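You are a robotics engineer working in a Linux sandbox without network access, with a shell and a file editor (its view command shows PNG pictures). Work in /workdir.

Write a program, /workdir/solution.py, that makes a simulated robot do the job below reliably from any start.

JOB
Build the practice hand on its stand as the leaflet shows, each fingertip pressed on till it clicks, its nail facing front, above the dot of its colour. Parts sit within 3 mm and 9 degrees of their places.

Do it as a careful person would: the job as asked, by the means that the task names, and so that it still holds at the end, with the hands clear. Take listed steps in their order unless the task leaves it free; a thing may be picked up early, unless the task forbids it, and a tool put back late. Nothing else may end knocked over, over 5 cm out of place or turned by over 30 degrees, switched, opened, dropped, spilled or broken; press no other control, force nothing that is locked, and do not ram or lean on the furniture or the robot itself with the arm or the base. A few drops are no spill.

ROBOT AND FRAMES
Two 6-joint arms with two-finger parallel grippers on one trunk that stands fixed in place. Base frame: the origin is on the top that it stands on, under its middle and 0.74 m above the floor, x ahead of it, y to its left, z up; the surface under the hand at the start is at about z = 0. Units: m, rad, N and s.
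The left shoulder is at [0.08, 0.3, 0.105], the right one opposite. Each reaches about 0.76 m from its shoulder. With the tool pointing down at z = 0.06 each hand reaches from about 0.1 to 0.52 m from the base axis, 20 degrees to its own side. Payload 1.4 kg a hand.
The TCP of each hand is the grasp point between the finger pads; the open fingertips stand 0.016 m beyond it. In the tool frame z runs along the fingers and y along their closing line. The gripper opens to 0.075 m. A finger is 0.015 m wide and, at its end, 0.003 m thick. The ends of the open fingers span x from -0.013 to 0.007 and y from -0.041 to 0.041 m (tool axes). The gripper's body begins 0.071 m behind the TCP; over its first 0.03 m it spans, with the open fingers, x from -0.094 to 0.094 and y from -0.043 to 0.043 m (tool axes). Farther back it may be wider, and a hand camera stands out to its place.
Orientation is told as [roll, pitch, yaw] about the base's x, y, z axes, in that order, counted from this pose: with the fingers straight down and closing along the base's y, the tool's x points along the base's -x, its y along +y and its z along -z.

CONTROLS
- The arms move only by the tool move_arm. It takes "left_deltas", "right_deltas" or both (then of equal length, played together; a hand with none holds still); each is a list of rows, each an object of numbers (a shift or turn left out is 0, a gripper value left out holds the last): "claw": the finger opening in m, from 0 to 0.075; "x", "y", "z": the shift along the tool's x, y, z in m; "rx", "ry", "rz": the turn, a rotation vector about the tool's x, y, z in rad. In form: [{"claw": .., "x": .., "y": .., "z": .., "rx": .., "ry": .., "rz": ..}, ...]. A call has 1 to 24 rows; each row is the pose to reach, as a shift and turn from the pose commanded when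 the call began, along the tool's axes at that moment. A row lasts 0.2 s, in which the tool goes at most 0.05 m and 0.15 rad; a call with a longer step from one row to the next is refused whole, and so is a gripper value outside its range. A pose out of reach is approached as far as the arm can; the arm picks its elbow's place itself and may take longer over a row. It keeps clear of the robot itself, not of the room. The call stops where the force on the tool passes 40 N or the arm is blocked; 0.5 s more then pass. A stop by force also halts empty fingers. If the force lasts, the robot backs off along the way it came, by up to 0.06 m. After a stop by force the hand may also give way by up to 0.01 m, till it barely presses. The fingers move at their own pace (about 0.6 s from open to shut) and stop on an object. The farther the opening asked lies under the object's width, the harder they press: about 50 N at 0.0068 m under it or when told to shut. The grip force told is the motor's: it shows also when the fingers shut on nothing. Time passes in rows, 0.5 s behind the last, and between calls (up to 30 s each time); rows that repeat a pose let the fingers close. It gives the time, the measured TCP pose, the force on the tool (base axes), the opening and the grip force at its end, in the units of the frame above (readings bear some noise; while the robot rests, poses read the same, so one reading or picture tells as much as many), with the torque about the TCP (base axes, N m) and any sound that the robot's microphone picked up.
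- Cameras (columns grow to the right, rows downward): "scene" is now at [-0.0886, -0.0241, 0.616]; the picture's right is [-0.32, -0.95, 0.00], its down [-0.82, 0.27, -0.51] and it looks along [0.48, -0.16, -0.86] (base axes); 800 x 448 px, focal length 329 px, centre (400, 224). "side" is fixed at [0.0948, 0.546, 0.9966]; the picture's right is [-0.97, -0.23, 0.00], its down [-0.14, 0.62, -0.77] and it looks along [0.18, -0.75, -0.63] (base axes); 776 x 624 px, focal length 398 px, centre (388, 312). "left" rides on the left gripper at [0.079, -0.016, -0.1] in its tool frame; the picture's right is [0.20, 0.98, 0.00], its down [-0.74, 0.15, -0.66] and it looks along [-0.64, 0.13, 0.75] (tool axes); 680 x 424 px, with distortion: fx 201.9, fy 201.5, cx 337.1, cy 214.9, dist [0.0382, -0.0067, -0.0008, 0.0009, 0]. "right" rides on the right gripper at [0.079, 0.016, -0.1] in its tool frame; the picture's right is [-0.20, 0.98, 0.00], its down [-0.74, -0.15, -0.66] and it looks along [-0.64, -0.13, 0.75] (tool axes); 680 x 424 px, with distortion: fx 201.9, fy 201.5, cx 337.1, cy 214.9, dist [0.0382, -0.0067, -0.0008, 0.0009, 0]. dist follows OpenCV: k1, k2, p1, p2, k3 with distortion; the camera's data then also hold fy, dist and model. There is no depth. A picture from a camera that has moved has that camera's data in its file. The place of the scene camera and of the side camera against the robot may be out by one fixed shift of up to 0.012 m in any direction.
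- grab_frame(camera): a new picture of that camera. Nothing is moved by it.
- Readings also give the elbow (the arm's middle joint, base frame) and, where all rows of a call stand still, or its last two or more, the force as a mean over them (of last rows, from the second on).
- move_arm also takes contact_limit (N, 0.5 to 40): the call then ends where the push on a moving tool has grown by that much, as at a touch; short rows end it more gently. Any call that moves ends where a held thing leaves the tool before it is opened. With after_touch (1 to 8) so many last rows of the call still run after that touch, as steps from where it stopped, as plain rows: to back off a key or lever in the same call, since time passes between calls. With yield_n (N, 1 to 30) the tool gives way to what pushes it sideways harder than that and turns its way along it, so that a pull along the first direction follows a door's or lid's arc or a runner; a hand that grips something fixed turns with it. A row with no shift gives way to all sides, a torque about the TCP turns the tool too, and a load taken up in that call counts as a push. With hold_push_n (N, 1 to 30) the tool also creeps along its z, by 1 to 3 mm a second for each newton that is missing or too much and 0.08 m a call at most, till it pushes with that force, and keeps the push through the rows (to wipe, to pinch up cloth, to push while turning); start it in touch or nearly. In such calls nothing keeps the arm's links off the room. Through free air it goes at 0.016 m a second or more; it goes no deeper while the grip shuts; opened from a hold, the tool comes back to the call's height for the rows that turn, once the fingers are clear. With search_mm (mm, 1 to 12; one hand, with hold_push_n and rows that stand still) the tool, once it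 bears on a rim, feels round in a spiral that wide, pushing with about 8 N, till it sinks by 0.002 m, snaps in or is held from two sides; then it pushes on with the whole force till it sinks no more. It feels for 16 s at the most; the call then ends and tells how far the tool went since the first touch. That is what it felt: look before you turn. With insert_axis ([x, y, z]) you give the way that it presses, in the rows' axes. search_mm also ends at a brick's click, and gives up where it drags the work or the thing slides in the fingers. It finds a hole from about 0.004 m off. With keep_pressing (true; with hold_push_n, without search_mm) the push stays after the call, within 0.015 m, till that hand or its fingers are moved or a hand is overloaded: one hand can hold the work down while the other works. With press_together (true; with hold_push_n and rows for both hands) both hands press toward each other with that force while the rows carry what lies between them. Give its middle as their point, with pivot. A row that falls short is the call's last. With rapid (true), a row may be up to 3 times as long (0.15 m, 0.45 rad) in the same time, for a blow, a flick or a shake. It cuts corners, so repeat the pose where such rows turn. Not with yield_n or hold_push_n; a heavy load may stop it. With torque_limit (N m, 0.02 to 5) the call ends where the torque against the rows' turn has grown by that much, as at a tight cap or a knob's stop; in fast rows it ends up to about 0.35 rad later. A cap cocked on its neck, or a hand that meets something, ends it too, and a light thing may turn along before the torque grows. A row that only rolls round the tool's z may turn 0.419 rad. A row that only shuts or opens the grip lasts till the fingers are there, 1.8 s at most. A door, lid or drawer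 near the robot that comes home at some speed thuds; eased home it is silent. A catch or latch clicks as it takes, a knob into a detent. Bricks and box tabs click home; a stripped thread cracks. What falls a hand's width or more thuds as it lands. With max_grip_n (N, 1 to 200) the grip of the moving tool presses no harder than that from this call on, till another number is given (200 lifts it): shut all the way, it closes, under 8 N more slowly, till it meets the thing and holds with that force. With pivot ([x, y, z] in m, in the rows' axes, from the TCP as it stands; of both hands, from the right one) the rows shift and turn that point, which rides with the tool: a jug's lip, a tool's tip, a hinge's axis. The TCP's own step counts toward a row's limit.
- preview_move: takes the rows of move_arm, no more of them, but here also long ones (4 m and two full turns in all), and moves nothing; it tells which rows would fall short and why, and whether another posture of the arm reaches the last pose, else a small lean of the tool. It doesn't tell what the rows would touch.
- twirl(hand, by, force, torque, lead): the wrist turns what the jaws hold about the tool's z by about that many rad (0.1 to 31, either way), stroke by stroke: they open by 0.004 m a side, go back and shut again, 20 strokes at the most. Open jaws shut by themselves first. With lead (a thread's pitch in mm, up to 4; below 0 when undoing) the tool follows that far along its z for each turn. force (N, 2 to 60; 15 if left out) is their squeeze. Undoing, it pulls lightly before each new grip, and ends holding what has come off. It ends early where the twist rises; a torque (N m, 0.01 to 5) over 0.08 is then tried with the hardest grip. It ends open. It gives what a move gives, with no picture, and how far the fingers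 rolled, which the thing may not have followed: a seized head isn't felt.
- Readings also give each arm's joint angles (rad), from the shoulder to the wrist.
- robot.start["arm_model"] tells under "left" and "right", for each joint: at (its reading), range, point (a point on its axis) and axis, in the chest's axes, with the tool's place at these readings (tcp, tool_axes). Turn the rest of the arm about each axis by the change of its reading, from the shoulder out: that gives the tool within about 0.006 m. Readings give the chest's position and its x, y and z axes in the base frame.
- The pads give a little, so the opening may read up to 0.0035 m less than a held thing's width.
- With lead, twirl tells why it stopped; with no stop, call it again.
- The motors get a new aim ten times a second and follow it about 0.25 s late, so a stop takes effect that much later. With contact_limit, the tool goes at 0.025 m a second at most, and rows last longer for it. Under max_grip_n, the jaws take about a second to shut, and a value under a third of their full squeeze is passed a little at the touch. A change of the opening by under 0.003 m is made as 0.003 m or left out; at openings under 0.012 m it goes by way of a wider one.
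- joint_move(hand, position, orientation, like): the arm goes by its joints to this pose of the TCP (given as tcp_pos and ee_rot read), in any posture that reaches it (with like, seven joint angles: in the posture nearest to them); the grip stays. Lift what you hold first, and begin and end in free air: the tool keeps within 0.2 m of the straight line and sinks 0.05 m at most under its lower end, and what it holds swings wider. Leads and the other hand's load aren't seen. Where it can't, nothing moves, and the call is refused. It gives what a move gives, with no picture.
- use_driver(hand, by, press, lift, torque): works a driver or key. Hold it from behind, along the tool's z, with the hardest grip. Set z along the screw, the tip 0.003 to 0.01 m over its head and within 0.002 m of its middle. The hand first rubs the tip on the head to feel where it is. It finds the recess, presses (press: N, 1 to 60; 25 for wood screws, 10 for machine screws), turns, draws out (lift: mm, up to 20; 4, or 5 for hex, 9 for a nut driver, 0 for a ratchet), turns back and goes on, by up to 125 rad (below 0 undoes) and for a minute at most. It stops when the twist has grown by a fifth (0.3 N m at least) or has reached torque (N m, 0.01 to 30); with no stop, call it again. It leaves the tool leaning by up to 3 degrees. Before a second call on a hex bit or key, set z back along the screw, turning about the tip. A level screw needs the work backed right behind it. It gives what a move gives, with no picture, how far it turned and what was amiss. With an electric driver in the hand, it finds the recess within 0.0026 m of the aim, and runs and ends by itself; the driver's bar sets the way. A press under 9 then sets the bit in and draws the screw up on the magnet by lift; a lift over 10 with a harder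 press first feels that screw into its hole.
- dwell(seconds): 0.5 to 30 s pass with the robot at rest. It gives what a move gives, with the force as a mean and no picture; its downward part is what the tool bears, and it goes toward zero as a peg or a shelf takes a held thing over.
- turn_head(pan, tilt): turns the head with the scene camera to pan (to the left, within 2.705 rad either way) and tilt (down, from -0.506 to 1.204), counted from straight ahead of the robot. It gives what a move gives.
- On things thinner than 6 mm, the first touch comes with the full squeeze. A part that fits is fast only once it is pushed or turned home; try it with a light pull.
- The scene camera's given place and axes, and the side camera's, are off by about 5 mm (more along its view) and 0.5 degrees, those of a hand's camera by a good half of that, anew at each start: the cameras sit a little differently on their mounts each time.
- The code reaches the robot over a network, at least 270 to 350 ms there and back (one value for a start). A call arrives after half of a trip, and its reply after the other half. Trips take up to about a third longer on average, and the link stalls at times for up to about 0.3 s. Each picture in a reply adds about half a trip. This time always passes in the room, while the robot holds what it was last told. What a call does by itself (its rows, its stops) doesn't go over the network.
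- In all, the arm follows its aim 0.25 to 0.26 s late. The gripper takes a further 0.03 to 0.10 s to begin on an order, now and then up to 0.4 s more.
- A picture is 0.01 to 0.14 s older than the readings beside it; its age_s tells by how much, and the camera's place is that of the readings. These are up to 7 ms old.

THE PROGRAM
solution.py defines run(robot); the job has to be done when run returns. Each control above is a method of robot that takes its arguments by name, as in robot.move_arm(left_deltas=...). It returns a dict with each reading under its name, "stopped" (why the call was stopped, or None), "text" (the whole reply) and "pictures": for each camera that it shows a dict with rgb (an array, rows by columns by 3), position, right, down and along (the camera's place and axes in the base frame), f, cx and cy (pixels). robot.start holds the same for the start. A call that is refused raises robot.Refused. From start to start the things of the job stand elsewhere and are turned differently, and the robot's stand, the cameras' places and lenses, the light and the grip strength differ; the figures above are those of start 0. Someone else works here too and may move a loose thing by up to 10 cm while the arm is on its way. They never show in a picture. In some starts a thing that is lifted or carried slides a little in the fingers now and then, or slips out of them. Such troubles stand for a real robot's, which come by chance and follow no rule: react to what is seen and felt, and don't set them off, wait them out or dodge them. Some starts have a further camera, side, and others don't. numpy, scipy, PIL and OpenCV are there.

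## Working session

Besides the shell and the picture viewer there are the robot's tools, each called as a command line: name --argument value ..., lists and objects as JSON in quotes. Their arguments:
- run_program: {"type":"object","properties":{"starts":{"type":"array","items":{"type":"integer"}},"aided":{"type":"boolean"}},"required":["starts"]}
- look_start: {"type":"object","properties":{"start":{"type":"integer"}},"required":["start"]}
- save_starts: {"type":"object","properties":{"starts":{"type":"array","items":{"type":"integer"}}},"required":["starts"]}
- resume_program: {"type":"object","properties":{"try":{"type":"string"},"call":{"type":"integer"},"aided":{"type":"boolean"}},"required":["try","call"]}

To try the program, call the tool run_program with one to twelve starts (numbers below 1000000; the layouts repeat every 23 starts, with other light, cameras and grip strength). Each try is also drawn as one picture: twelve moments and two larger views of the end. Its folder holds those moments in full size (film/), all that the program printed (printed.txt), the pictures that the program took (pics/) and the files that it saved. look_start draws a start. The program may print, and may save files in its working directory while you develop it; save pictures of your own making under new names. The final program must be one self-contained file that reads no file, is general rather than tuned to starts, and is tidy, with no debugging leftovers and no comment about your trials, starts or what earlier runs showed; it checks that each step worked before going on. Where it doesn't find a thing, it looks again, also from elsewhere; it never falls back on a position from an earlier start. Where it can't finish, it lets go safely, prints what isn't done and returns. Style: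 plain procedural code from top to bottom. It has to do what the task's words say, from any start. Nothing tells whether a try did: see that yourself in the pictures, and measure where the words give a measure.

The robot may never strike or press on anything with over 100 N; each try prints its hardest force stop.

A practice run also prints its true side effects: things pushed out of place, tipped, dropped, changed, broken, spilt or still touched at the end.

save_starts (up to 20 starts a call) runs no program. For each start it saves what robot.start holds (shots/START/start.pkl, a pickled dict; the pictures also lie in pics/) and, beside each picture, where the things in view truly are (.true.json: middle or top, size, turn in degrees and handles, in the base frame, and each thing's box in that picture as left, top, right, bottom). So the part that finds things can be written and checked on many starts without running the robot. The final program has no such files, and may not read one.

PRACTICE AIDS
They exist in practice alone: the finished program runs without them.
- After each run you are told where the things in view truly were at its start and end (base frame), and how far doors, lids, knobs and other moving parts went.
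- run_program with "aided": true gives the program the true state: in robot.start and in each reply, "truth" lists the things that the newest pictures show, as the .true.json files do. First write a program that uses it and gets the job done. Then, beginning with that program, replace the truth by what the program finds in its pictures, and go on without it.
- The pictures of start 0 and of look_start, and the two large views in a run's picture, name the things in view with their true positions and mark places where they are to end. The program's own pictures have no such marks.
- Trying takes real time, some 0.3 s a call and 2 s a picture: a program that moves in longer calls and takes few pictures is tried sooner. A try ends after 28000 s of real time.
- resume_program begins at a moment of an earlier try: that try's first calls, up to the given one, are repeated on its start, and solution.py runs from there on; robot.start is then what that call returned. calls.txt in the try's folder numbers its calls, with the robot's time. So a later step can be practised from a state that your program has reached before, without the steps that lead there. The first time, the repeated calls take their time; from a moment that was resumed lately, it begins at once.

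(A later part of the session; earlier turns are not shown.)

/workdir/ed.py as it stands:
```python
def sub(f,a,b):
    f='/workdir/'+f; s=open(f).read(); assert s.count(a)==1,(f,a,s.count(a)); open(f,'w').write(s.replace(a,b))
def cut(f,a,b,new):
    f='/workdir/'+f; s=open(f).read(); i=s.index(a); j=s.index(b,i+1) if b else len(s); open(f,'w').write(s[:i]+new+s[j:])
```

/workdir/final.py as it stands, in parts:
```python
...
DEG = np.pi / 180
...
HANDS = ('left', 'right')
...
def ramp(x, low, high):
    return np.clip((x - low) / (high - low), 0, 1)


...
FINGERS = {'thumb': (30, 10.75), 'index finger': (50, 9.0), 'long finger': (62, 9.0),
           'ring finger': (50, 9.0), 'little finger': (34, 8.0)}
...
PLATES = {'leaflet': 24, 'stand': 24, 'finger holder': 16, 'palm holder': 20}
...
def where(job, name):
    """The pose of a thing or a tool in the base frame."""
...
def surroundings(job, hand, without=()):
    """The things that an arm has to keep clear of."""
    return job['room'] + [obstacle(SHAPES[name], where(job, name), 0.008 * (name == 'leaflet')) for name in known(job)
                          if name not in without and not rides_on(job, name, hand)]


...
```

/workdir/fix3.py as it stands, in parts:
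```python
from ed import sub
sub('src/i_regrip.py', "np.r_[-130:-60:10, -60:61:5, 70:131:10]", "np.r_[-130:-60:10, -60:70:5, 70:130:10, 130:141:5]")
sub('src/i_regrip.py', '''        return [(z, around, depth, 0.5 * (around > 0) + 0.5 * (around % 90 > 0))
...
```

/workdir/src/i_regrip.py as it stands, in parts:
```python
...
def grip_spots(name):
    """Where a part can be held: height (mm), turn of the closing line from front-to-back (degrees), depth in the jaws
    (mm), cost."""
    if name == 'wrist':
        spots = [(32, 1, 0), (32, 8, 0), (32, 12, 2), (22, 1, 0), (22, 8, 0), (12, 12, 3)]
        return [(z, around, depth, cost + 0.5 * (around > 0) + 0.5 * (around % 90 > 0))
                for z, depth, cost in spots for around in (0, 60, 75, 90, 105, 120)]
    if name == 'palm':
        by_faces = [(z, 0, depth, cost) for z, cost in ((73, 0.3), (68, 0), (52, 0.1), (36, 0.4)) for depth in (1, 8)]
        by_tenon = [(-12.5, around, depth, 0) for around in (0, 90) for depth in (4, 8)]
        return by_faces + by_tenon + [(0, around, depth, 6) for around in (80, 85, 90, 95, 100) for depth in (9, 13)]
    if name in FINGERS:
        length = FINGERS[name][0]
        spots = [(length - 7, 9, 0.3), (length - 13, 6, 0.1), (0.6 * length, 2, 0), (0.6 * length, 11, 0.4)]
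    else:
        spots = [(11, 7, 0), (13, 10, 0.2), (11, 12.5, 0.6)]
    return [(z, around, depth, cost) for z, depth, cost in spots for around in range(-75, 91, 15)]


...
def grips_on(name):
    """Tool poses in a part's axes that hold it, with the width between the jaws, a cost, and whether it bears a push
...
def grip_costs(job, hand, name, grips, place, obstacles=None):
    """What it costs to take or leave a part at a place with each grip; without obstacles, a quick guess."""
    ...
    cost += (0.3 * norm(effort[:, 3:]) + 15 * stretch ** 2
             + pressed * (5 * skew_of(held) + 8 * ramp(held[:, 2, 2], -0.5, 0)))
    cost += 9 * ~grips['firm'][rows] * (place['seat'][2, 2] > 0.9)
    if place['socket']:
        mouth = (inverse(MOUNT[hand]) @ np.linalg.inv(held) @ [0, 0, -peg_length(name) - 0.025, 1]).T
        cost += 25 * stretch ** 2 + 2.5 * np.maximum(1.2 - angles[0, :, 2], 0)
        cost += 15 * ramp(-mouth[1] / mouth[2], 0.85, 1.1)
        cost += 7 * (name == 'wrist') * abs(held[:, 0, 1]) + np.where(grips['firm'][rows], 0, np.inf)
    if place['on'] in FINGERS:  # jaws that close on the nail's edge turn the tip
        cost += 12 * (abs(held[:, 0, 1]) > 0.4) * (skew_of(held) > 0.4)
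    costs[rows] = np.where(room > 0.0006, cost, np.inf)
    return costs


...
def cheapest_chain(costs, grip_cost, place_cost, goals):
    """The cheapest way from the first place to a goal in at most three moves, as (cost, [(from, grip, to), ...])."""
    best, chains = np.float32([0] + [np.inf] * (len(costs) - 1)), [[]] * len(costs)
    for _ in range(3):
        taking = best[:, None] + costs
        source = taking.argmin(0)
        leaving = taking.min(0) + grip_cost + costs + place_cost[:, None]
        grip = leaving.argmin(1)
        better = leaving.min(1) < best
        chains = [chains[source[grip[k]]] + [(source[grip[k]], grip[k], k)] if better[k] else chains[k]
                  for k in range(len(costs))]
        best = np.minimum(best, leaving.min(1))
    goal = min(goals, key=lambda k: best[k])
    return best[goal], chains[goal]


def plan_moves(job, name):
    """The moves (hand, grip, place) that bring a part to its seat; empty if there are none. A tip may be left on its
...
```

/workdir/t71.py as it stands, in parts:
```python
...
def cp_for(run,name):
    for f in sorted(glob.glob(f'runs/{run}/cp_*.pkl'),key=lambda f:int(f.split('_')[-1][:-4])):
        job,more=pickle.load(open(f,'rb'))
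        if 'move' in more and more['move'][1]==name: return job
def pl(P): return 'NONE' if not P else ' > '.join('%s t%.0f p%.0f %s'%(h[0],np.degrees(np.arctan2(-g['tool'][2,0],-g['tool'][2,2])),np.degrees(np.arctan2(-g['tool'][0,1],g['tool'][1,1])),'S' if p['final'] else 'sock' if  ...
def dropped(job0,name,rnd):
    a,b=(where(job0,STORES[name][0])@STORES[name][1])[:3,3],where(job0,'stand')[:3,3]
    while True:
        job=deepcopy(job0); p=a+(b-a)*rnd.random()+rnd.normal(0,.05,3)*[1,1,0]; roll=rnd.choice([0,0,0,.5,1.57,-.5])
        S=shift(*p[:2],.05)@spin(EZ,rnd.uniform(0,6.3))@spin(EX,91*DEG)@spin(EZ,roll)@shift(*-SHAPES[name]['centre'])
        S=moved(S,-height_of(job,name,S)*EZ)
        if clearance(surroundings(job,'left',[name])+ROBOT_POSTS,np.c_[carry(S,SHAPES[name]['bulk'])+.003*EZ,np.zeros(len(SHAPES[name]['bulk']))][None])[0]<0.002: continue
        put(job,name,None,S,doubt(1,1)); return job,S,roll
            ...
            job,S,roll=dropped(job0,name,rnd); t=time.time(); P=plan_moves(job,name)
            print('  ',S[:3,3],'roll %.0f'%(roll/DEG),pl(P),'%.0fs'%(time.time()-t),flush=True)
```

```bash
cd /workdir && ls runs | tail -12 && cat lg.py && cat src/h_move.py && cat src/b_arm.py
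```

```text
054_start312
054_start313
054_start314
054_start315
055_start300
055_start310
055_start311
055_start314
055_start315
055_start316
055_start317
055_start318
"lg.py NNN [start]: compact summary of run logs"
import sys,glob,re
for d in sorted(glob.glob('/workdir/runs/%03d_start%s'%(int(sys.argv[1]),sys.argv[2] if len(sys.argv)>2 else '*')),key=lambda d:int(d.split('start')[-1])):
    out=[]; cur=None
    for l in open(d+'/log.txt'):
        w=l.split()
        if not w or "['stops so far" in l: continue
        if l.startswith('PLAN'):
            p=l[5:].split(' cpu')[0]; cur=dict(t=p.replace(' finger','').replace(' tip','').replace(' SEAT',''),land=0,wig=0,x=''); out.append(cur)
        elif w[0]=='land' and cur: cur['land']+=1
        elif w[0]=='push' and cur:
            if w[1]=='wiggle': cur['wig']+=1
            elif w[2]!='2N': cur['press']=w[2]+'(%.0f,%.0f)'%(float(w[4]),float(w[5]))
        elif w[0]=='engaged' and cur: cur['x']+=' e%s/%s'%(w[3],w[10])
        elif w[0]=='search' and cur and w[-1]=='True': cur['x']+=' S!'
        elif w[0]=='!' :
            if 'snap' in l and cur: cur['x']+=' snap'
            else: out.append('\n   '+l.strip()[:200]+'\n'); 
        elif w[0] in('TROUBLE','Traceback','Not','END') or 'Error' in w[0]: out.append('\n   '+l.strip()[:260]+'\n')
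        elif w[0]=='CHECK': out.append(l.split(' cpu')[0].replace('CHECK missing ','miss').replace("'",''))
        elif w[0]=='IDENT': out.append('ID '+l[6:].split('[')[0]+l.split(']')[1].split(' cpu')[0].replace(' tilt ','/').strip())
        elif w[0]=='The': out.append('BUILT')
    print('##',d.split('/')[-1],'; '.join(o if isinstance(o,str) else o['t']+(' L%d'%o['land'] if o['land']>1 else '')+(' W%d'%o['wig'] if o['wig'] else '')+o['x']+' '+o.get('press','') for o in out).replace('\n; ','\n   ').replace('; \n','\n').replace(' ;',';').replace('\n   \n','\n').rstrip())


# ---------------------------------------------------------------- moving
# A joint stays behind its aim by its friction, so each aim is set ahead by the lag last seen in that direction.

PLAY = np.array([8, 19, 18, 21, 21, 13]) * 0.001
SHOULDER = np.eye(6)[1]
ROW_KEYS = ('x', 'y', 'z', 'rx', 'ry', 'rz')
JOINT_SETS = [np.flatnonzero(k >> np.arange(6) & 1) for k in range(64)]


def require(condition, trouble):
    if not condition:
        raise RuntimeError(trouble)


def attempt(step, *details):
    """Do a step, and tell whether it worked."""
    try:
        step(*details)
    except Exception as trouble:
        print(f'Trouble in {step.__name__}: {trouble}.')
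        return False
    return True


def take_aim(job, hand):
    """Set the arm's aim to where the arm is, so that it is known again."""
    reading, arm = job['reading'], job['arms'][hand]
    arm.update(aim=arm['read'], effort=np.zeros(6))
    try:
        note(job, job['robot'].joint_move(hand=hand, position=list(reading[hand + '_tcp_pos']),
                                          orientation=list(reading[hand + '_ee_rot'])))
        arm['aim_known'] = True
    except job['robot'].Refused:
        arm['aim_known'] = False


def send(job, hand, aims, claw=None, **options):
    """Take the arm's aim through these joint angles, with rows added where a step is too long for one."""
    arm, steps = job['arms'][hand], []
    require(np.isfinite(aims).all(), 'a pose is out of reach')
    if not arm['aim_known']:
        take_aim(job, hand)
    aims = [arm['aim'], *np.clip(aims, LOWEST + 0.004, HIGHEST - 0.004)]
    for a, b in zip(aims, aims[1:]):
        step = offset(forward(FOOT[hand], a), forward(FOOT[hand], b))
        count = int(max(norm(step[:3]) / 0.042, norm(step[3:]) / 0.13, abs(b - a).max() / 0.25)) + 1
        steps += list(np.linspace(a, b, count + 1)[1:])
    for k in range(0, len(steps), 24):
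        now = forward(FOOT[hand], arm['aim'])
        rows = [dict(zip(ROW_KEYS, offset(now, T).tolist())) for T in forward(FOOT[hand], np.array(steps[k:k + 24]))]
        rows = rows if claw is None else [dict(row, claw=float(np.clip(claw, 0, 0.075))) for row in rows]
        note(job, job['robot'].move_arm(**{hand + '_deltas': rows}, **options))
        stopped = job['reading']['stopped'] or ('it fell short' if 'short by' in job['reading']['text'] else None)
        arm.update(aim=steps[k:k + 24][-1], aim_known=not stopped)
        if stopped:
            ways = np.array(steps[k:] + steps[-1:]) - arm['read']
            onward = ways[norm(ways[:-1] * JOINT_REACH).argmin() + 1]
            arm['refused'].append(arm['read'] + SHUNNED * onward / norm(onward * JOINT_REACH))
        require(not stopped, f'the move was stopped ({stopped})')


def lag_of(arm, way, q):
    """The lead that joints need to go their way (1 or -1), or to rest midway (0); the shoulder's grows with load."""
    low, high = arm['lag']
    return (high + low) / 2 + way * (high - low) / 2 * (1 + SHOULDER * (0.095 * abs(loads(q)) - 0.58))


def sticking(q):
    """How far each joint may stop from where it is sent."""
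    return 0.0025 * np.maximum(1, 0.33 * loads(q)[1] * np.array([0, 1, 1, 0, 0, 0]))


def slop_at(q):
    """How far off in height the tool may stop."""
    return sticking(q)[1] * norm(forward(np.eye(4), q)[:2, 3])


def follow(job, hand, path, claw=None, in_free_air=True):
    """Take the links through these angles and leave them at rest."""
    arm, path = job['arms'][hand], np.array(path)
    require(np.isfinite(path).all(), 'a pose is out of reach')
    last, going, way, aims = joints_of(job, hand), np.zeros(6), arm['way'], []
    for q, read in zip(path, path - misreading(arm) - sag(path)):
        moving = (abs(q - last) > 0.0008) | (np.sign(q - last) == going)
        going, last = np.where(moving, np.sign(q - last), going), np.where(moving, q, last)
        way = np.where(going == 0, way, going)
        wanted = read + BACKLASH * way
        aims.append(wanted + lag_of(arm, going, q))
    arm.update(way=way, effort=np.zeros(6))
    send(job, hand, aims + aims[-1:] * 2 + [wanted + lag_of(arm, 0, last)], claw)
    short = np.clip(wanted - arm['read'], -0.008, 0.008) * in_free_air
    arm['lag'] += 0.4 * short * np.array([going < 0, going > 0])
    arm['lag'] = np.clip(arm['lag'], PLAY * [[-2.0], [0.1]], PLAY * [[-0.1], [2.0]])


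def straight(job, hand, T, step=0.006):
    """Joint angles that take the tool from where it is to T in a straight line."""
    now = where(job, hand)
    way, about = T[:3, 3] - now[:3, 3], offset(now, T)[3:]
    count = int(max(norm(way) / step, norm(about) / (6 * step))) + 1
    return backward(foot_of(job, hand), np.array([pose(now[:3, :3] @ turn(about * t), now[:3, 3] + way * t)
                                                  for t in np.arange(1, count + 1) / count]))


def trim(job, hand, riding, goal, allowed, times=4, drift=np.zeros(6)):
    """Bring a pose that rides on the tool to the goal by turning few joints, since each one stops a little off.
    Where it stands too high, it is counted on to drift by so much for each metre as it comes down."""
    scale = (np.eye(6) + np.outer(drift, np.eye(6)[2])) / allowed[:, None]
    for _ in range(times):
        q, T = joints_of(job, hand), where(job, hand) @ riding
        error, slopes = scale @ offset(T, goal), scale @ joint_slopes(foot_of(job, hand), q, T)
        best, least, scatter = np.zeros(6), error @ error - 1, ((0.7 * sticking(q) * slopes) ** 2).sum(0)
        for joints in JOINT_SETS[1:]:
            change = np.zeros(6)
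            change[joints] = np.linalg.lstsq(slopes[:, joints], error, rcond=None)[0]
            left = norm(error - slopes @ change) ** 2 + scatter[joints].sum() + (norm(change) / 0.05) ** 2
            if left < least:
                best, least = change, left
        if not best.any():
            return
        follow(job, hand, [q + best])


def bear(job, hand, riding, steps):
    """Push with a point that rides on the tool: each step is a pose for it and a force and torque in its axes."""
    arm, foot, aims = job['arms'][hand], foot_of(job, hand), []
    for T, wrench in steps:
        q, above = backward(foot, np.array([T, T @ shift(0, 0, 0.004)]) @ inverse(riding))
        require(np.isfinite([q, above]).all(), 'a pose is out of reach')
        arm.update(effort=joint_slopes(foot, q, T).T @ wrench, way=np.sign(q - above))
        aims.append(q - misreading(arm) - sag(q, arm['effort']) + BACKLASH * arm['way']
                    + lag_of(arm, np.clip((q - above) / 0.003, -1, 1), q) + arm['effort'] / STIFFNESS)
    send(job, hand, aims)


def relax(job, hand):
    """Stop pushing, and leave the links where they are."""
    arm = job['arms'][hand]
    read = arm['read'] + arm['sag'] - sag(arm['read'])
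    arm['effort'] = np.zeros(6)
    send(job, hand, [read + lag_of(arm, 0, read)] * 2)


# ---------------------------------------------------------------- the arms' geometry

HANDS = ('left', 'right')
SIDE = {'left': 1, 'right': -1}
OTHER = {'left': 'right', 'right': 'left'}
POINTING_DOWN = np.diag([-1.0, 1, -1])
AXES = (2, 1, 1, 1, 0, 2)
LINKS = np.array([[0, 0, 0.105], [0.02, 0, 0], [0, 0, 0.264], [-0.06, 0, 0.245], [0, 0, 0.0739], [0, 0, 0]])
TCP = shift(0.044, 0, 0.1665)
LOWEST = np.array([-2.58, -1.536, 0.5, -1.536, -1.536, -2.059])
HIGHEST = np.array([2.58, 2.059, 3.054, 1.536, 1.536, 2.059])
MASSES = ((1, [0, 0, 0.13], 1.0), (2, [-0.05, 0, 0.13], 0.9),
          (3, [0, 0, 0.06], 0.45), (4, [0.04, 0, 0], 0.4), (5, [0, 0, 0.06], 0.8))
FLEX = np.array([0, 0.74, 0.59, 3.8, 10.2, 0]) * 0.001
DROOP = np.array([0, 0.6, 0.4, 1.9, 1.7, 0]) * 0.001
BACKLASH = np.array([2.7, 1.1, 0.1, 0.2, 0.9, 0.3]) * 0.001
STIFFNESS = np.array([80.0, 80, 80, 10, 10, 10])
FOOT = {hand: shift(0.06, 0.3 * SIDE[hand], 0) for hand in HANDS}
PARKED = {hand: np.array([1.2 * SIDE[hand], 0.1, 0.8, 1.3, 0, 0]) for hand in HANDS}
FOOT_LEAN = np.array([5.4, 0.5, -1.5, -1.3, -16.6, 0]) * 0.001
MOUNT = {hand: shift(0.079, -0.0163 * SIDE[hand], -0.1003) @ spin(EZ, (-90 - 11.7 * SIDE[hand]) * DEG)
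         @ spin(EX, 41.06 * DEG) @ spin(EZ, np.pi) for hand in HANDS}


def link_frames(foot, q):
    """Poses of the six links, and last of the tool, for joint angles q (..., 6)."""
    frames = [foot]
    for k, axis in enumerate(AXES):
        a, b = (axis + 1) % 3, (axis + 2) % 3
        step = np.tile(shift(*LINKS[k]), q.shape[:-1] + (1, 1))
        step[..., a, a] = step[..., b, b] = np.cos(q[..., k])
        step[..., b, a], step[..., a, b] = np.sin(q[..., k]), -np.sin(q[..., k])
        frames.append(frames[-1] @ step)
    return frames[1:] + [frames[-1] @ TCP]


def forward(foot, q):
    return link_frames(foot, q)[-1]


def backward(foot, T):
    """Joint angles for the tool poses T (..., 4, 4); nan where they are out of reach."""
    T = inverse(foot) @ T @ inverse(TCP)
    x, y, z = np.moveaxis(T[..., :3, 3], -1, 0)
    swivel = np.arctan2(y, x)
    c, s = np.cos(swivel)[..., None], np.sin(swivel)[..., None]
    out, aside = c * T[..., 0, :3] + s * T[..., 1, :3], c * T[..., 1, :3] - s * T[..., 0, :3]
    pitch = np.arctan2(out[..., 2], T[..., 2, 2]) % (2 * np.pi)
    x = np.hypot(x, y) - LINKS[1, 0] - LINKS[4, 2] * np.sin(pitch)
    z = z - LINKS[0, 2] - LINKS[4, 2] * np.cos(pitch)
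    upper, lower = norm(LINKS[2]), norm(LINKS[3])
    bend = (x * x + z * z - upper ** 2 - lower ** 2) / (2 * upper * lower)
    bend = np.arccos(np.where(abs(bend) < 1, bend, np.nan))
    shoulder = np.arctan2(x, z) - np.arctan2(lower * np.sin(bend), upper + lower * np.cos(bend))
    elbow = bend - np.arctan2(LINKS[3, 0], LINKS[3, 2])
    return np.stack([swivel, shoulder, elbow, pitch - shoulder - elbow, -np.arcsin(aside[..., 2].clip(-1, 1)),
                     np.arctan2(aside[..., 0], aside[..., 1])], -1)


def joint_slopes(foot, q, T):
    """The nudge of pose T, which rides on the tool, for a turn of each joint."""
    return np.array([swing(F, T)[:, 3 + axis] for F, axis in zip(link_frames(foot, q), AXES)]).T


def torques(frames, place, force):
    """The torque about each joint of a force at a place."""
    joints = np.stack([F[..., :3, 3] for F in frames[:6]], -2)
    axes = np.stack([F[..., :3, axis] for F, axis in zip(frames, AXES)], -2)
    return (np.cross(place[..., None, :] - joints, force) * axes).sum(-1)


def loads(q):
    """The torque of the arm's weight about each joint."""
    frames = link_frames(np.eye(4), q)
    return sum(torques(frames, frames[k][..., :3, :] @ [*middle, 1], -9.81 * mass * EZ) * (np.arange(6) <= k)
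               for k, middle, mass in MASSES)


def sag(q, effort=0.0):
    """How far the links hang off what their motors read, under their weight and the torques of a push."""
    load = loads(q) - effort
    return FLEX * load + DROOP * np.tanh(load / 0.1)


def read_tool(reading, hand):
    return pose(Rotation.from_euler('xyz', reading[hand + '_ee_rot']).as_matrix() @ POINTING_DOWN,
                reading[hand + '_tcp_pos'])


def camera_as_told(picture):
    U, _, V = np.linalg.svd(np.c_[picture['right'], picture['down'], picture['along']])
    return pose(U @ V, picture['position'])
```

```bash
cd /workdir && python3 lg.py 55 318 | cut -c1-900 | head -50; grep -n "t80" runs/055_start318/log.txt | head
```

```text
## 055_start318 
   TROUBLE RuntimeError('the leaflet, the stand or a holder is not seen') work:131>survey:40 cpu 10 call 36
   miss[wrist, palm, thumb, index finger, long finger, ring finger, little finger, red tip, pink tip, yellow tip, teal tip, blue tip]; miss[wrist, palm, thumb, index finger, long finger, ring finger, little finger, red tip, pink tip, yellow tip, teal tip, blue tip]; ID palm 4/0; ID wrist 4/0; ID ring finger 4/0; ID thumb 4/0; ID None 4; ID little finger 4/180; ID long finger 4/0; ID index finger 4/0; ID pink tip 4/0; ID teal tip 4/0; miss[ring finger, red tip, yellow tip, blue tip]; miss[ring finger, red tip, yellow tip, blue tip]; ID yellow tip 4/0; ID blue tip 4/0; ID None 4; ID ring finger 4/0; ID red tip 4/0; wrist R t20 p180 0.0 
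   TROUBLE RuntimeError('the wrist is not where it was') work:135>build:99>move_part:83>move_part:76>grasp:58>come_near:120><lambda>:58>make_sure:23 cpu 197 call 289
   miss[wrist]; miss[wrist]; ID wrist 4/0; wrist R t35 p180 0.0 L2 S! S! S!; palm R t30 p180 0.0 L2 S!; thumb R t20 p180 0.0; little NONE; ring R t30 p90 0.0 S!; index R t30 p-90 0.0 S!; long R t30 p-165 0.0 L26 W15 
   TROUBLE RuntimeError('the long finger is not held level over its place') work:135>build:99>move_part:83>move_part:79>bring:221>insert:209>land:140 cpu 268 call 706
   TROUBLE RuntimeError('the long finger is not where it was') let_go:249>make_sure:23 cpu 275 call 896
   miss[long finger]; miss[long finger]; ID long finger 4/90; little R t-130 p-90 Nlie > R t55 p90 Nup > R t15 p180 0.0; little R t55 p90 Nup > R t15 p-0 0.0; little R t15 p-0 0.0 L6 W17; long L t90 p-0 0.0; red R t10 p-0 Nup > L t45 p180 0.0; red L t45 p180 0.0 e5.2/5.2 snap 15.5N(3,-1); blue R t5 p-0 Nup > R t25 p-90 0.0; blue R t25 p-90 0.0 L17 
   TROUBLE RuntimeError('the blue tip does not go in') work:135>build:99>move_part:83>move_part:79>bring:221>insert:217 cpu 393 call 1544
   miss[blue tip]; miss[blue tip]; ID blue tip 4/173; blue R t-130 p90 Nlie > R t55 p-90 0.0 S!; blue R t55 p-90 0.0 L5 
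   ! call 1728 move_arm None ['heard: thud']
   TROUBLE RuntimeError('the little finger is not where it was') work:135>build:99>move_part:83>move_part:79>bring:221>insert:206>carry_over:113>come_near:120>check:106>make_sure:23 cpu 443 call 1733
   TROUBLE RuntimeError('the blue tip is not where it was') let_go:249>make_sure:23 cpu 445 call 1750
   miss[little finger, blue tip]; miss[little finger, blue tip]; ID little finger 4/90; ID None 4; ID blue tip 4/83; little NONE; little NONE; shoved little [ 0.369 -0.281  0.032] 
   TROUBLE RuntimeError('the little finger cannot be found or taken yet') work:135>build:103 cpu 515 call 1843
   miss[little finger, blue tip]; miss[little finger, blue tip]; ID little finger 4/90; ID blue tip 4/92; little NONE; little NONE; shoved little [ 0.385 -0.325  0.01 ] 
   TROUBLE RuntimeError('the little finger cannot be found or taken yet') work:135>build:103 cpu 684 call 1916
   miss[little finger]; miss[little finger]; ID little finger 4/89; little R t80 p90 0.0 L15 
   TROUBLE RuntimeError('the little finger is not held level over its place') work:135>build:99>move_part:83>move_part:79>bring:221>insert:209>land:140 cpu 715 call 2206
   miss[little finger]; miss[little finger]; ID None 4; ID little finger 4/89; little NONE; little NONE; shoved little [ 0.317 -0.485  0.027] 
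   TROUBLE RuntimeError('the little finger cannot be found or taken yet') work:135>build:103 cpu 946 call 2309
   miss[little finger, pink tip, yellow tip, teal tip, blue tip]; miss[little finger, blue tip]; ID None 4; ID None 4; miss[little finger, blue tip]; miss[little finger, blue tip]; ID little finger 4/89; ID blue tip 4/93; little NONE; little NONE; shoved little [ 0.338 -0.415  0.025] 
   TROUBLE RuntimeError('the little finger cannot be found or taken yet') work:135>build:103 cpu 1042 call 2445
   miss[little finger, blue tip]; miss[little finger, blue tip]; ID None 4; ID None 4; miss[little finger, blue tip]; miss[little finger, blue tip]; ID None 4; ID little finger 4/89; ID blue tip 4/92; little NONE; little NONE; shoved little [ 0.33  -0.469  0.025] 
   TROUBLE RuntimeError('the little finger cannot be found or taken yet') work:135>build:103 cpu 1134 call 2594
   miss[little finger]; miss[little finger]; ID None 4; ID little finger 4/89; little R t80 p90 0.0 L8 
   TROUBLE RuntimeError('the little finger is not held level over its place') work:135>build:99>move_part:83>move_part:79>bring:221>insert:209>land:140 cpu 1164 call 2796
   miss[little finger]; miss[little finger]; ID little finger 4/89; little NONE; little NONE; shoved little [0.166 0.015 0.026] 
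   TROUBLE RuntimeError('the little finger cannot be found or taken yet') work:135>build:103 cpu 1568 call 2880
   END cpu 1568 call 2880
792:PLAN little finger R t80 p90 SEAT 0.0 cpu 706 call 1973
938:PLAN little finger R t80 p90 SEAT 0.0 cpu 1160 call 2667
```

```bash
cd /workdir && sed -n 792,835p runs/055_start318/log.txt | cut -c1-220; sed -n 938,965p runs/055_start318/log.txt | cut -c1-220
```

```text
PLAN little finger R t80 p90 SEAT 0.0 cpu 706 call 1973
  look 302 <lambda>? sta 79 palh 37 wri 84 pal 70 lite 45 
   search little finger False
  look 303 grasp? sta 87 finr 23 palh 29 wri 85 pal 74 lite 47 
    trim 2 0.5 1.1 -1.4 -37.7 12.3 4.0
  look 304 grasp sta 93 palh 29 wri 81 lite 40 
    trim 3 1.0 0.9 -0.7 -15.2 1.0 7.3
  look 305 grasp sta 90 palh 15 wri 78 lite 41 | -1.2 0.2 -0.4 -5.9 12.8 -14.4
   grasped F -1 -0 0 gap 14.3 of 15.5
  look 306 lift? sta 91 finr 25 palh 29 wri 83 pal 71 lite 43 | 0.0 0.2 0.0 -5.0 0.5 -15.4
  look 307 check? leae 18 pal 61 ind 69 lonf 75 rinf 75 lite 43 redi 59 | 0.1 0.2 0.0 -3.0 -2.7 -9.9
  look 308 check? leae 19 pal 63 ind 70 lonf 75 rinf 77 lite 44 redi 56 | 0.0 0.2 0.1 -0.5 -0.9 -8.8
  look 309 land leae 13 pal 55 ind 67 lonf 70 rinf 61 lite 38 redi 56 | 0.0 0.2 0.1 0.5 -0.4 -4.6
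    trim 4 -2.4 -2.7 3.2 0.1 8.3 -61.2
  look 310 land leae 17 pal 64 thu 77 ind 57 lonf 61 rinf 68 lite 43 redi 66 | -0.0 0.1 0.0 0.6 -0.1 12.7
    trim 4 -0.1 -4.2 2.2 -26.3 -0.2 -86.3
   land -0.0 0.0 : -3.8 -6.9 0.4 -33.4 -20.5 -88.4 F -0 0 4 gap 14.1
  look 311 land leae 9 pal 62 thu 73 ind 67 lonf 69 rinf 71 lite 43 redi 60 | 0.1 0.2 0.1 -3.2 -0.7 -0.7
    trim 4 -0.4 -2.3 0.7 -9.3 -1.9 -77.1
  look 312 land leae 4 pal 63 thu 80 ind 68 lonf 72 rinf 80 lite 46 redi 59 | -0.0 0.0 0.0 0.2 0.5 -4.1
    trim 4 0.2 -2.1 1.1 -9.6 9.2 -108.3
   land -0.0 0.0 : -4.1 -5.6 0.4 -17.6 -10.6 -108.6 F -1 -0 2 gap 14.1
  look 313 land leae 10 pal 64 thu 69 ind 70 lonf 71 rinf 78 lite 46 redi 62 | -0.1 0.1 -0.0 -3.2 1.3 -0.1
    trim 4 -3.2 -2.1 1.2 8.5 -5.2 -52.9
  look 314 land leae 4 pal 59 thu 76 ind 64 lonf 76 rinf 75 lite 46 redi 64 | 0.0 0.0 0.0 -3.5 0.9 -2.5
    trim 4 -2.1 -3.3 2.1 -8.7 -6.5 -80.5
   land 0.8 1.2 : -7.5 -7.0 0.2 -17.4 -31.4 -82.6 F 1 -3 4 gap 14.1
  look 315 land leae 9 pal 59 thu 65 ind 69 lonf 65 rinf 78 lite 47 redi 54 | -0.0 0.0 -0.0 -1.4 0.4 -1.7
    trim 4 0.6 -3.8 1.5 -0.7 -20.6 -73.8
  look 316 land leae 5 pal 65 thu 79 ind 59 lonf 75 rinf 73 lite 45 redi 63 | 0.0 0.1 0.1 0.3 -0.0 0.2
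    trim 4 -0.9 -4.4 3.8 -25.9 4.9 -109.4
   land -0.8 -1.2 : -7.7 -5.5 0.2 -31.8 -34.8 -113.4 F -1 -3 3 gap 14.1
  look 317 check? leae 16 pal 65 ind 69 lonf 74 rinf 71 lite 40 redi 57 | 0.1 0.1 0.0 3.2 -2.2 0.2
  look 318 check? leae 16 pal 68 ind 72 lonf 73 rinf 72 lite 40 redi 57 | 0.1 0.1 0.0 0.3 -1.0 -0.0
  look 319 land leae 13 pal 55 thu 66 ind 65 lonf 75 rinf 64 lite 46 redi 53 | 0.0 -0.1 -0.1 -0.4 -0.4 -1.3
    trim 4 -3.1 -3.2 1.5 -3.0 -6.7 -147.4
  look 320 land leae 13 pal 59 thu 64 ind 67 lonf 74 rinf 77 lite 45 redi 58 | -0.0 0.0 -0.0 -1.3 0.2 -2.3
    trim 4 -2.9 -4.9 4.5 -26.3 -2.7 -185.4
   land -0.0 0.0 : -10.5 -7.3 0.1 -27.0 -57.9 -197.7 F 0 -3 3 gap 14.1
  look 321 land leae 34 pal 66 ind 47 lonf 48 rinf 62 lite 46 redi 65 | -0.0 0.1 0.0 -1.0 0.7 -1.7
    trim 4 -5.7 -2.6 2.6 0.5 -7.6 56.4
  look 322 land leae 12 pal 62 thu 65 ind 63 lonf 60 rinf 65 lite 48 redi 59 | -0.0 0.0 0.0 0.7 0.8 0.5
    trim 4 -3.5 -3.7 5.1 -18.0 -3.3 -23.0
   land -0.0 0.0 : -16.6 -9.5 0.6 -30.6 -76.0 -27.3 F -2 -1 2 gap 14.1
PLAN little finger R t80 p90 SEAT 0.0 cpu 1160 call 2667
  look 353 <lambda>? finr 79 lite 57 yelw 74 teat 72 blut 72 
  look 354 grasp? finr 80 lite 55 yelw 75 teat 70 blut 73 
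    trim 2 2.4 -0.1 0.0 -6.9 2.8 -4.9
  look 355 grasp finr 82 lite 50 yelw 76 teat 83 blut 68 
    trim 1 0.6 -0.0 -0.6 -4.2 -11.0 -4.4
  look 356 grasp finr 81 lite 43 yelw 73 blut 73 | 0.1 0.2 -0.0 -0.3 -5.4 -5.0
   grasped F -0 -1 -0 gap 14.6 of 15.5
  look 357 lift? finr 84 lite 47 yelw 80 teat 71 blut 69 | 0.0 0.1 0.0 1.1 0.9 5.4
  look 358 check? leae 12 ind 62 lonf 73 rinf 73 lite 42 redi 55 | -0.0 0.2 -0.0 -4.9 2.5 -6.8
  look 359 check? leae 12 ind 69 lonf 73 rinf 70 lite 45 redi 57 | 0.0 0.1 0.0 -2.4 0.9 -8.6
  look 360 land leae 10 pal 64 thu 51 ind 61 lonf 74 rinf 68 lite 45 redi 58 | -0.0 0.0 -0.0 -1.7 0.7 -0.1
    trim 4 -0.6 -4.4 7.5 -23.7 9.4 -60.6
  look 361 land leae 16 pal 69 thu 58 ind 65 lonf 67 rinf 67 lite 42 redi 55 | -0.0 -0.0 0.0 -0.9 1.0 -1.6
    trim 4 0.4 -3.8 3.8 -30.2 6.8 -77.4
   land -0.0 0.0 : -5.6 -10.4 0.8 -41.4 -66.7 -72.9 F -1 -2 2 gap 14.6
  look 362 land leae 22 pal 63 thu 63 ind 67 lonf 75 rinf 74 lite 48 redi 58 | -0.0 0.1 0.1 0.4 -0.7 -1.3
    trim 4 -2.6 -3.0 4.8 -1.2 6.0 -43.0
  look 363 land leae 21 pal 59 thu 61 ind 62 lonf 73 rinf 73 lite 45 redi 59 | -0.0 0.0 -0.0 -2.1 -0.1 -2.1
    trim 4 -1.8 -2.6 3.3 -9.0 -4.9 -62.9
   land -0.0 0.0 : -7.5 -6.5 0.6 -21.0 -47.1 -61.7 F 0 -3 2 gap 14.6
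  look 364 land leae 12 pal 60 thu 64 ind 68 lonf 77 rinf 75 lite 51 redi 58 | 0.0 -0.0 0.0 -2.7 -1.0 -3.5
    trim 4 -3.9 -2.6 4.0 3.8 7.0 -49.5
  look 365 land leae 7 pal 63 thu 57 ind 65 lonf 79 rinf 73 lite 42 redi 53 | 0.0 -0.1 -0.0 -1.4 0.0 -3.5
    trim 4 -3.1 -3.6 4.7 -7.7 -6.8 -67.8
   land 0.8 1.1 : -9.0 -8.9 0.9 -12.3 -57.8 -69.7 F -1 -2 2 gap 14.6
  look 366 land leae 9 pal 63 thu 59 ind 62 lonf 73 rinf 74 lite 49 redi 61 | -0.0 0.1 0.0 2.8 0.0 -1.7
    trim 4 -2.9 -4.0 4.7 -14.4 -11.4 -69.4
```

```bash
cd /workdir && export OMP_NUM_THREADS=1 OPENBLAS_NUM_THREADS=1 && cat dv.py | head -30 && ls runs/055_start316/cp_* | head -3 && cat > t72.py <<'E'
import sys
mode=sys.argv[1]; sys.argv=sys.argv[:1]
exec(open('t71.py').read())
if mode=='4':
    s=open('src/i_regrip.py').read().replace('for _ in range(3):\n        taking','for _ in range(4):\n        taking')
    exec(s)
for run in ['055_start316']:
    name='little finger'
    job0=cp_for(run,name); rnd=np.random.default_rng(1)
    for k in range(10):
        job,S,roll=dropped(job0,name,rnd); t=time.time(); P=plan_moves(job,name)
        print('  ',S[:3,3].round(3),'roll %.0f'%(roll/DEG),pl(P),'%.0fs'%(time.time()-t),flush=True)
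E
(timeout 280 python3 t72.py 3 > o1.txt 2>&1 &); timeout 280 python3 t72.py 4 > o2.txt 2>&1; sleep 2; cat o1.txt; echo; cat o2.txt
```

```text
"dev loader: execs src pieces + drawing helpers"
import glob,pickle,sys,time,json,os
for _f in sorted(glob.glob('/workdir/src/*.py')): exec(compile(open(_f).read(),_f,'exec'))
np.set_printoptions(precision=3,suppress=True,linewidth=220)
def draw(view,lines,z=2,crop=None,txt=None):
    im=(np.clip(view['rgb'][:,:,::-1]*.85,0,1)**.8*255).astype(np.uint8)
    x0=y0=0
    if crop is not None:
        x0,y0,w,h=[int(c) for c in crop]; x0=int(np.clip(x0,0,im.shape[1]-w)); y0=int(np.clip(y0,0,im.shape[0]-h)); im=im[y0:y0+h,x0:x0+w]
    im=cv2.resize(im,None,fx=z,fy=z,interpolation=cv2.INTER_CUBIC)
    for l in (lines.values() if isinstance(lines,dict) else lines):
        for i,uv in enumerate(l['uv']):
            c=(0,220,0) if 'weight' not in l or l['weight'][i]>.2 else (0,0,255)
            p=((uv-[x0,y0]+0.5)*z-0.5)
            if z>=2.5: cv2.circle(im,(int(p[0]*16),int(p[1]*16)),12,c,-1,cv2.LINE_AA,4)
            else: cv2.circle(im,(int(round(p[0])),int(round(p[1]))),0,c,-1)
    if txt is not None: cv2.putText(im,str(txt),(5,20),0,0.55,(0,0,255),2)
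    return im
def tile(ims,n,path):
    ims=list(ims)
    while len(ims)%n: ims.append(ims[0]*0)
    cv2.imwrite(path,np.vstack([np.hstack(ims[i:i+n]) for i in range(0,len(ims),n)]))
TN={'hand stand':'stand','practice little finger':'little finger','practice finger':'finger','practice long finger':'long finger','practice thumb':'thumb','wrist piece':'wrist','palm piece':'palm','finger holder':'finger holder','palm holder':'palm holder',**{c+' fingertip':c+' tip' for c in('red','pink','yellow','teal','blue')}}
def true_poses(things):
    "upright things only are right"
    out={}
    for t in things:
        n=TN.get(t['name'])
        if 'leaflet' in t['name']: out['leaflet']=pose(turn(EZ*t['yaw']*DEG),[*t['centre'][:2],.024])@shift(.123,-.0444,0)
        if n is None: continue
runs/055_start316/cp_109.pkl
runs/055_start316/cp_143.pkl
runs/055_start316/cp_176.pkl
   [ 0.307 -0.187  0.008] roll 0 r t70 p-90 S 1s
   [ 0.405 -0.211  0.032] roll 0 NONE 18s
   [ 0.232 -0.192  0.008] roll 0 r t-80 p90 S 1s
   [ 0.301 -0.325  0.008] roll 0 NONE 18s
   [ 0.328 -0.157  0.008] roll -29 NONE 19s
   [ 0.26  -0.233  0.008] roll 0 r t-120 p90 lie > r t80 p-90 S 30s
   [ 0.29  -0.194  0.008] roll 29 NONE 60s
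   [ 0.302 -0.176  0.008] roll 90 NONE 19s
   [ 0.247 -0.26   0.008] roll 0 NONE 19s
   [ 0.292 -0.154  0.008] roll 0 r t-80 p90 S 1s

   [ 0.307 -0.187  0.008] roll 0 r t70 p-90 S 1s
   [ 0.405 -0.211  0.032] roll 0 NONE 18s
   [ 0.232 -0.192  0.008] roll 0 r t-80 p90 S 1s
   [ 0.301 -0.325  0.008] roll 0 NONE 18s
   [ 0.328 -0.157  0.008] roll -29 NONE 19s
   [ 0.26  -0.233  0.008] roll 0 r t-120 p90 lie > r t80 p-90 S 33s
   [ 0.29  -0.194  0.008] roll 29 NONE 69s
   [ 0.302 -0.176  0.008] roll 90 NONE 20s
   [ 0.247 -0.26   0.008] roll 0 NONE 20s
   [ 0.292 -0.154  0.008] roll 0 r t-80 p90 S 1s
```

```bash
cd /workdir && export OMP_NUM_THREADS=1 OPENBLAS_NUM_THREADS=1 && cat > t73.py <<'E'
import sys
runs=sys.argv[1:]; sys.argv=sys.argv[:1]
exec(open('t71.py').read())
for run in runs:
    name='little finger'
    job0=cp_for(run,name); rnd=np.random.default_rng(1)
    print(run,{n:where(job0,n)[:2,3].round(3) for n in PLATES})
    for k in range(10):
        job,S,roll=dropped(job0,name,rnd); g=grips_on(name)
        P=dict(on=None,seat=S,socket=False,final=False,cost=0)
        o=[]
        for h in HANDS:
            c0=grip_costs(job,h,name,g,P); c=grip_costs(job,h,name,g,P,surroundings(job,h,[name]))
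            ok=np.isfinite(c); t=np.degrees(np.arctan2(-g['tool'][:,2,0],-g['tool'][:,2,2])).round()
            o.append((h[0],int(np.isfinite(c0).sum()),int(ok.sum()),sorted(set(t[ok].astype(int).tolist()))))
        print('  ',S[:3,3].round(3),'roll %.0f'%(roll/DEG),o,flush=True)
E
timeout 280 python3 t73.py 055_start316 055_start310
```

```text
055_start316 {'leaflet': array([ 0.206, -0.472]), 'stand': array([ 0.411, -0.252]), 'finger holder': array([ 0.162, -0.091]), 'palm holder': array([ 0.577, -0.478])}
   [ 0.307 -0.187  0.008] roll 0 [('l', 38, 0, []), ('r', 92, 5, [65, 70, 80, 90, 100])]
   [ 0.405 -0.211  0.032] roll 0 [('l', 247, 0, []), ('r', 323, 0, [])]
   [ 0.232 -0.192  0.008] roll 0 [('l', 24, 0, []), ('r', 147, 2, [-80, 100])]
   [ 0.301 -0.325  0.008] roll 0 [('l', 39, 0, []), ('r', 98, 0, [])]
   [ 0.328 -0.157  0.008] roll -29 [('l', 25, 0, []), ('r', 159, 0, [])]
   [ 0.26  -0.233  0.008] roll 0 [('l', 76, 0, []), ('r', 118, 1, [-120])]
   [ 0.29  -0.194  0.008] roll 29 [('l', 40, 0, []), ('r', 148, 1, [-80])]
   [ 0.302 -0.176  0.008] roll 90 [('l', 29, 0, []), ('r', 159, 5, [-110, -100, -90, -80])]
   [ 0.247 -0.26   0.008] roll 0 [('l', 51, 0, []), ('r', 117, 0, [])]
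   [ 0.292 -0.154  0.008] roll 0 [('l', 37, 0, []), ('r', 99, 4, [-110, -100, -90, -80])]
055_start310 {'leaflet': array([0.475, 0.017]), 'stand': array([0.202, 0.057]), 'finger holder': array([ 0.25 , -0.225]), 'palm holder': array([0.268, 0.299])}
   [ 0.284 -0.077  0.008] roll 0 [('l', 128, 8, [-90, -80, 55, 60, 65, 70, 80, 90]), ('r', 76, 3, [80, 90, 100])]
   [0.262 0.027 0.032] roll 0 [('l', 469, 3, [-120, -110, -100]), ('r', 481, 1, [-110])]
   [ 0.2   -0.072  0.008] roll 0 [('l', 51, 2, [90, 100]), ('r', 181, 4, [-90, -80, 90, 100])]
   [ 0.289 -0.226  0.024] roll 0 [('l', 214, 0, []), ('r', 305, 4, [65, 70, 80, 90])]
   [ 0.31  -0.071  0.008] roll 29 [('l', 148, 6, [-100, -90, -80, 80, 90, 100]), ('r', 92, 4, [-110, -100, -90, -80])]
   [ 0.267 -0.005  0.008] roll -29 [('l', 64, 1, [80]), ('r', 149, 2, [-80, 80])]
   [ 0.188 -0.07   0.008] roll 0 [('l', 140, 9, [-120, -110, -100, -90, -80, 70, 80, 90, 100]), ('r', 118, 5, [-120, -110, -100, -90, -80])]
   [ 0.268 -0.085  0.008] roll 29 [('l', 64, 2, [-90, -80]), ('r', 177, 5, [-90, -80, 80, 90, 100])]
   [ 0.174 -0.095  0.008] roll 0 [('l', 110, 6, [-120, -110, -100, 80, 90, 100]), ('r', 151, 8, [-120, -110, -100, -90, -80, 80, 90, 100])]
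   [ 0.284 -0.115  0.024] roll 0 [('l', 290, 1, [-130]), ('r', 325, 0, [])]
```

```bash
cd /workdir && export OMP_NUM_THREADS=1 OPENBLAS_NUM_THREADS=1 && cp -r src old/src_055b && python3 - <<'E'
from ed import sub
sub('src/i_regrip.py',"""        spots = [(length - 7, 9, 0.3), (length - 13, 6, 0.1), (0.6 * length, 2, 0), (0.6 * length, 11, 0.4)]
""","""        spots = [(length - 7, 9, 0.3), (length - 13, 6, 0.1),
                 (0.6 * length, 2, 0), (0.6 * length, 11, 0.4), (0.6 * length, 13, 2.5)]
""")
E
timeout 280 python3 t73.py 055_start316 055_start310; grep -n "def room_for" -A32 src/g_room.py; grep -n "def gripper_balls" -A28 src/g_room.py; grep -n "^FINGERS" -A4 src/e_shapes.py
```

```text
055_start316 {'leaflet': array([ 0.206, -0.472]), 'stand': array([ 0.411, -0.252]), 'finger holder': array([ 0.162, -0.091]), 'palm holder': array([ 0.577, -0.478])}
   [ 0.307 -0.187  0.008] roll 0 [('l', 66, 1, [-60]), ('r', 148, 12, [65, 70, 80, 90, 100])]
   [ 0.405 -0.211  0.032] roll 0 [('l', 313, 0, []), ('r', 405, 0, [])]
   [ 0.232 -0.192  0.008] roll 0 [('l', 49, 1, [120]), ('r', 223, 7, [-80, 90, 100, 110, 120])]
   [ 0.301 -0.325  0.008] roll 0 [('l', 59, 0, []), ('r', 157, 3, [90, 110, 120])]
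   [ 0.328 -0.157  0.008] roll -29 [('l', 50, 1, [120]), ('r', 245, 2, [-90, 120])]
   [ 0.26  -0.233  0.008] roll 0 [('l', 117, 1, [-90]), ('r', 189, 3, [-120, -90])]
   [ 0.29  -0.194  0.008] roll 29 [('l', 71, 1, [-70]), ('r', 226, 4, [-80, -70, 80])]
   [ 0.302 -0.176  0.008] roll 90 [('l', 55, 0, []), ('r', 241, 12, [-110, -100, -90, -80])]
   [ 0.247 -0.26   0.008] roll 0 [('l', 80, 0, []), ('r', 181, 3, [90, 110, 120])]
   [ 0.292 -0.154  0.008] roll 0 [('l', 65, 3, [90, 110, 120]), ('r', 161, 12, [-110, -100, -90, -80, -70, -60])]
055_start310 {'leaflet': array([0.475, 0.017]), 'stand': array([0.202, 0.057]), 'finger holder': array([ 0.25 , -0.225]), 'palm holder': array([0.268, 0.299])}
   [ 0.284 -0.077  0.008] roll 0 [('l', 196, 19, [-90, -80, -70, -60, 55, 60, 65, 70, 80, 90]), ('r', 128, 10, [80, 90, 100, 110, 120])]
   [0.262 0.027 0.032] roll 0 [('l', 590, 6, [-120, -110, -100, -90]), ('r', 605, 6, [-120, -110, -100, -90])]
   [ 0.2   -0.072  0.008] roll 0 [('l', 92, 7, [90, 100, 110, 120]), ('r', 271, 15, [-90, -80, -70, -60, 90, 100, 110, 120])]
   [ 0.289 -0.226  0.024] roll 0 [('l', 268, 0, []), ('r', 379, 12, [65, 70, 80, 90, 120])]
   [ 0.31  -0.071  0.008] roll 29 [('l', 226, 19, [-100, -90, -80, -70, 70, 80, 90, 100, 110]), ('r', 152, 11, [-110, -100, -90, -80, -70])]
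   [ 0.267 -0.005  0.008] roll -29 [('l', 110, 2, [80]), ('r', 228, 8, [-90, -80, 80, 90])]
   [ 0.188 -0.07   0.008] roll 0 [('l', 214, 24, [-120, -110, -100, -90, -80, -70, 70, 80, 90, 100, 110, 120]), ('r', 186, 13, [-120, -110, -100, -90, -80, -70, -60])]
   [ 0.268 -0.085  0.008] roll 29 [('l', 110, 7, [-100, -90, -80, -70]), ('r', 271, 16, [-100, -90, -80, -70, 80, 90, 100, 110])]
   [ 0.174 -0.095  0.008] roll 0 [('l', 168, 15, [-120, -110, -100, 80, 90, 100, 110, 120]), ('r', 230, 20, [-120, -110, -100, -90, -80, 80, 90, 100, 110, 120])]
   [ 0.284 -0.115  0.024] roll 0 [('l', 363, 14, [-130, -120, -110, -100, -90, 80, 90, 100, 110, 120]), ('r', 405, 5, [-110, -100, -90, -70, -60])]
148:def room_for(job, hand, q, gap, load, obstacles, enough=0.03):
149-    """The room that an arm has at joint angles q (n, 6), with this opening and load; -1 out of range."""
150-    room, ease, read = np.full(len(q), -1.0), ease_at(job, hand, q), q - misreading(job['arms'][hand])
151-    fine, foot, balls = np.flatnonzero(ease > 0.005), foot_of(job, hand), np.vstack([gripper_balls(hand, gap), load])
152-    for k in range(0, len(fine), 200):
153-        rows = fine[k:k + 200]
154-        tool = forward(foot, q[rows])
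155-        sets = balls_at(tool, balls), arm_balls(foot, q[rows])
156-        above_table = [(b[..., 2] - b[..., 3] - sample(job['clutter'], b[..., :2] / CELL + 50)).min(1) for b in sets]
157-        wrist = carry(inverse(foot), (tool @ inverse(TCP))[:, :3, 3])
158-        off_axis = wrist[:, 0] * np.cos(q[rows, 0]) + wrist[:, 1] * np.sin(q[rows, 0]) - 0.045
159-        refused = [norm((read[rows] - each) * JOINT_REACH) - SHUNNED for each in job['arms'][hand]['refused']]
160-        around = [clearance(obstacles, b, enough) for b in sets] + [room_in_robot(hand, read[rows], gap, load)]
161-        room[rows] = np.min([*around, *above_table, off_axis, 0.9 * ease[rows], *refused], 0)
162-    return room
41:def gripper_balls(hand, gap):
42-    """Balls (x, y, z, radius) that cover the gripper, in the tool's axes."""
43-    jaw = JAW_BALLS + [0, gap / 2, 0, 0]
44-    return np.vstack([jaw, jaw * [1, -1, 1, 1], BODY_BALLS, np.vstack(CAMERA_BALLS) * [1, -SIDE[hand], 1, 1]])
45-
46-
47-def balls_at(T, balls):
48-    places = balls[:, :3] @ np.swapaxes(T[..., :3, :3], -1, -2) + T[..., None, :3, 3]
49-    return np.concatenate([places, np.broadcast_to(balls[:, 3:], places.shape[:-1] + (1,))], -1)
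50-
51-
52-def arm_balls(foot, q):
53-    frames = link_frames(foot, q)
54-    return np.concatenate([balls_at(frames[k], balls) for k, balls in LINK_BALLS.items()], -2)
55-
56-
57-def distance(lofts, points):
58-    """How far points lie outside the lofts; below zero inside."""
59-    nearest = np.full(len(points), np.inf)
60-    x, y, z = points.T
61-    for rows in lofts:
62-        a, b, r, x0, y0 = (np.interp(z, rows[:, 0], rows[:, k]) if np.ptp(rows[:, k]) else rows[0, k]
63-                           for k in range(1, 6))
64-        u, v = abs(x - x0) - a + r, abs(y - y0) - b + r
65-        side = np.hypot(np.maximum(u, 0), np.maximum(v, 0)) + np.minimum(np.maximum(u, v), 0) - r
66-        end = np.maximum(rows[0, 0] - z, z - rows[-1, 0])
67-        nearest = np.minimum(nearest,
68-                             np.hypot(np.maximum(side, 0), np.maximum(end, 0)) + np.minimum(np.maximum(side, end), 0))
69-    return nearest
7:FINGERS = {'thumb': (30, 10.75), 'index finger': (50, 9.0), 'long finger': (62, 9.0),
8-           'ring finger': (50, 9.0), 'little finger': (34, 8.0)}
9-TIPS = {'red tip': (RED, 9.6), 'pink tip': (PINK, 8.1), 'yellow tip': (YELLOW, 8.1),
10-        'teal tip': (TEAL, 8.1), 'blue tip': (BLUE, 7.67)}
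11-PLATES = {'leaflet': 24, 'stand': 24, 'finger holder': 16, 'palm holder': 20}
```

```bash
cd /workdir && export OMP_NUM_THREADS=1 OPENBLAS_NUM_THREADS=1 && python3 - <<'E'
from ed import sub
sub('src/i_regrip.py',"""    if place['on'] in FINGERS:  # jaws that close""","""    if place['on'] == 'palm':  # level jaws are too thick to go between two fingers
        cost += 8 * ramp(held[:, 2, 2], -0.5, -0.3) * abs(held[:, 0, 1])
    if place['on'] in FINGERS:  # jaws that close""")
E
(timeout 400 python3 t71.py 10 "little finger" 055_start316 > o1.txt 2>&1 &); timeout 400 python3 t71.py 10 "little finger" 055_start310 > o2.txt 2>&1; sleep 20; cat o1.txt o2.txt
```

```text
## 055_start316 little finger
   [ 0.307 -0.187  0.008] roll 0 r t65 p-90 S 5s
   [ 0.405 -0.211  0.032] roll 0 NONE 26s
   [ 0.232 -0.192  0.008] roll 0 r t100 p-90 lie > r t55 p-90 S 28s
   [ 0.301 -0.325  0.008] roll 0 r t110 p-90 lie > r t55 p-90 S 36s
   [ 0.328 -0.157  0.008] roll -29 NONE 146s
## 055_start310 little finger
   [ 0.284 -0.077  0.008] roll 0 l t55 p-90 S 1s
   [0.262 0.027 0.032] roll 0 l t-100 p90 lie > l t50 p-90 S 36s
   [ 0.2   -0.072  0.008] roll 0 l t90 p-90 lie > l t50 p-90 S 17s
   [ 0.289 -0.226  0.024] roll 0 r t65 p-90 S 5s
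   [ 0.31  -0.071  0.008] roll 29 l t80 p-120 S 29s
   [ 0.267 -0.005  0.008] roll -29 l t80 p-60 S 38s
   [ 0.188 -0.07   0.008] roll 0 l t90 p-90 lie > l t50 p-90 S 13s
   [ 0.268 -0.085  0.008] roll 29 r t80 p-120 S 28s
   [ 0.174 -0.095  0.008] roll 0 l t90 p-90 lie > l t50 p-90 S 19s
   [ 0.284 -0.115  0.024] roll 0 r t-70 p90 lie > l t55 p-90 S 41s
```

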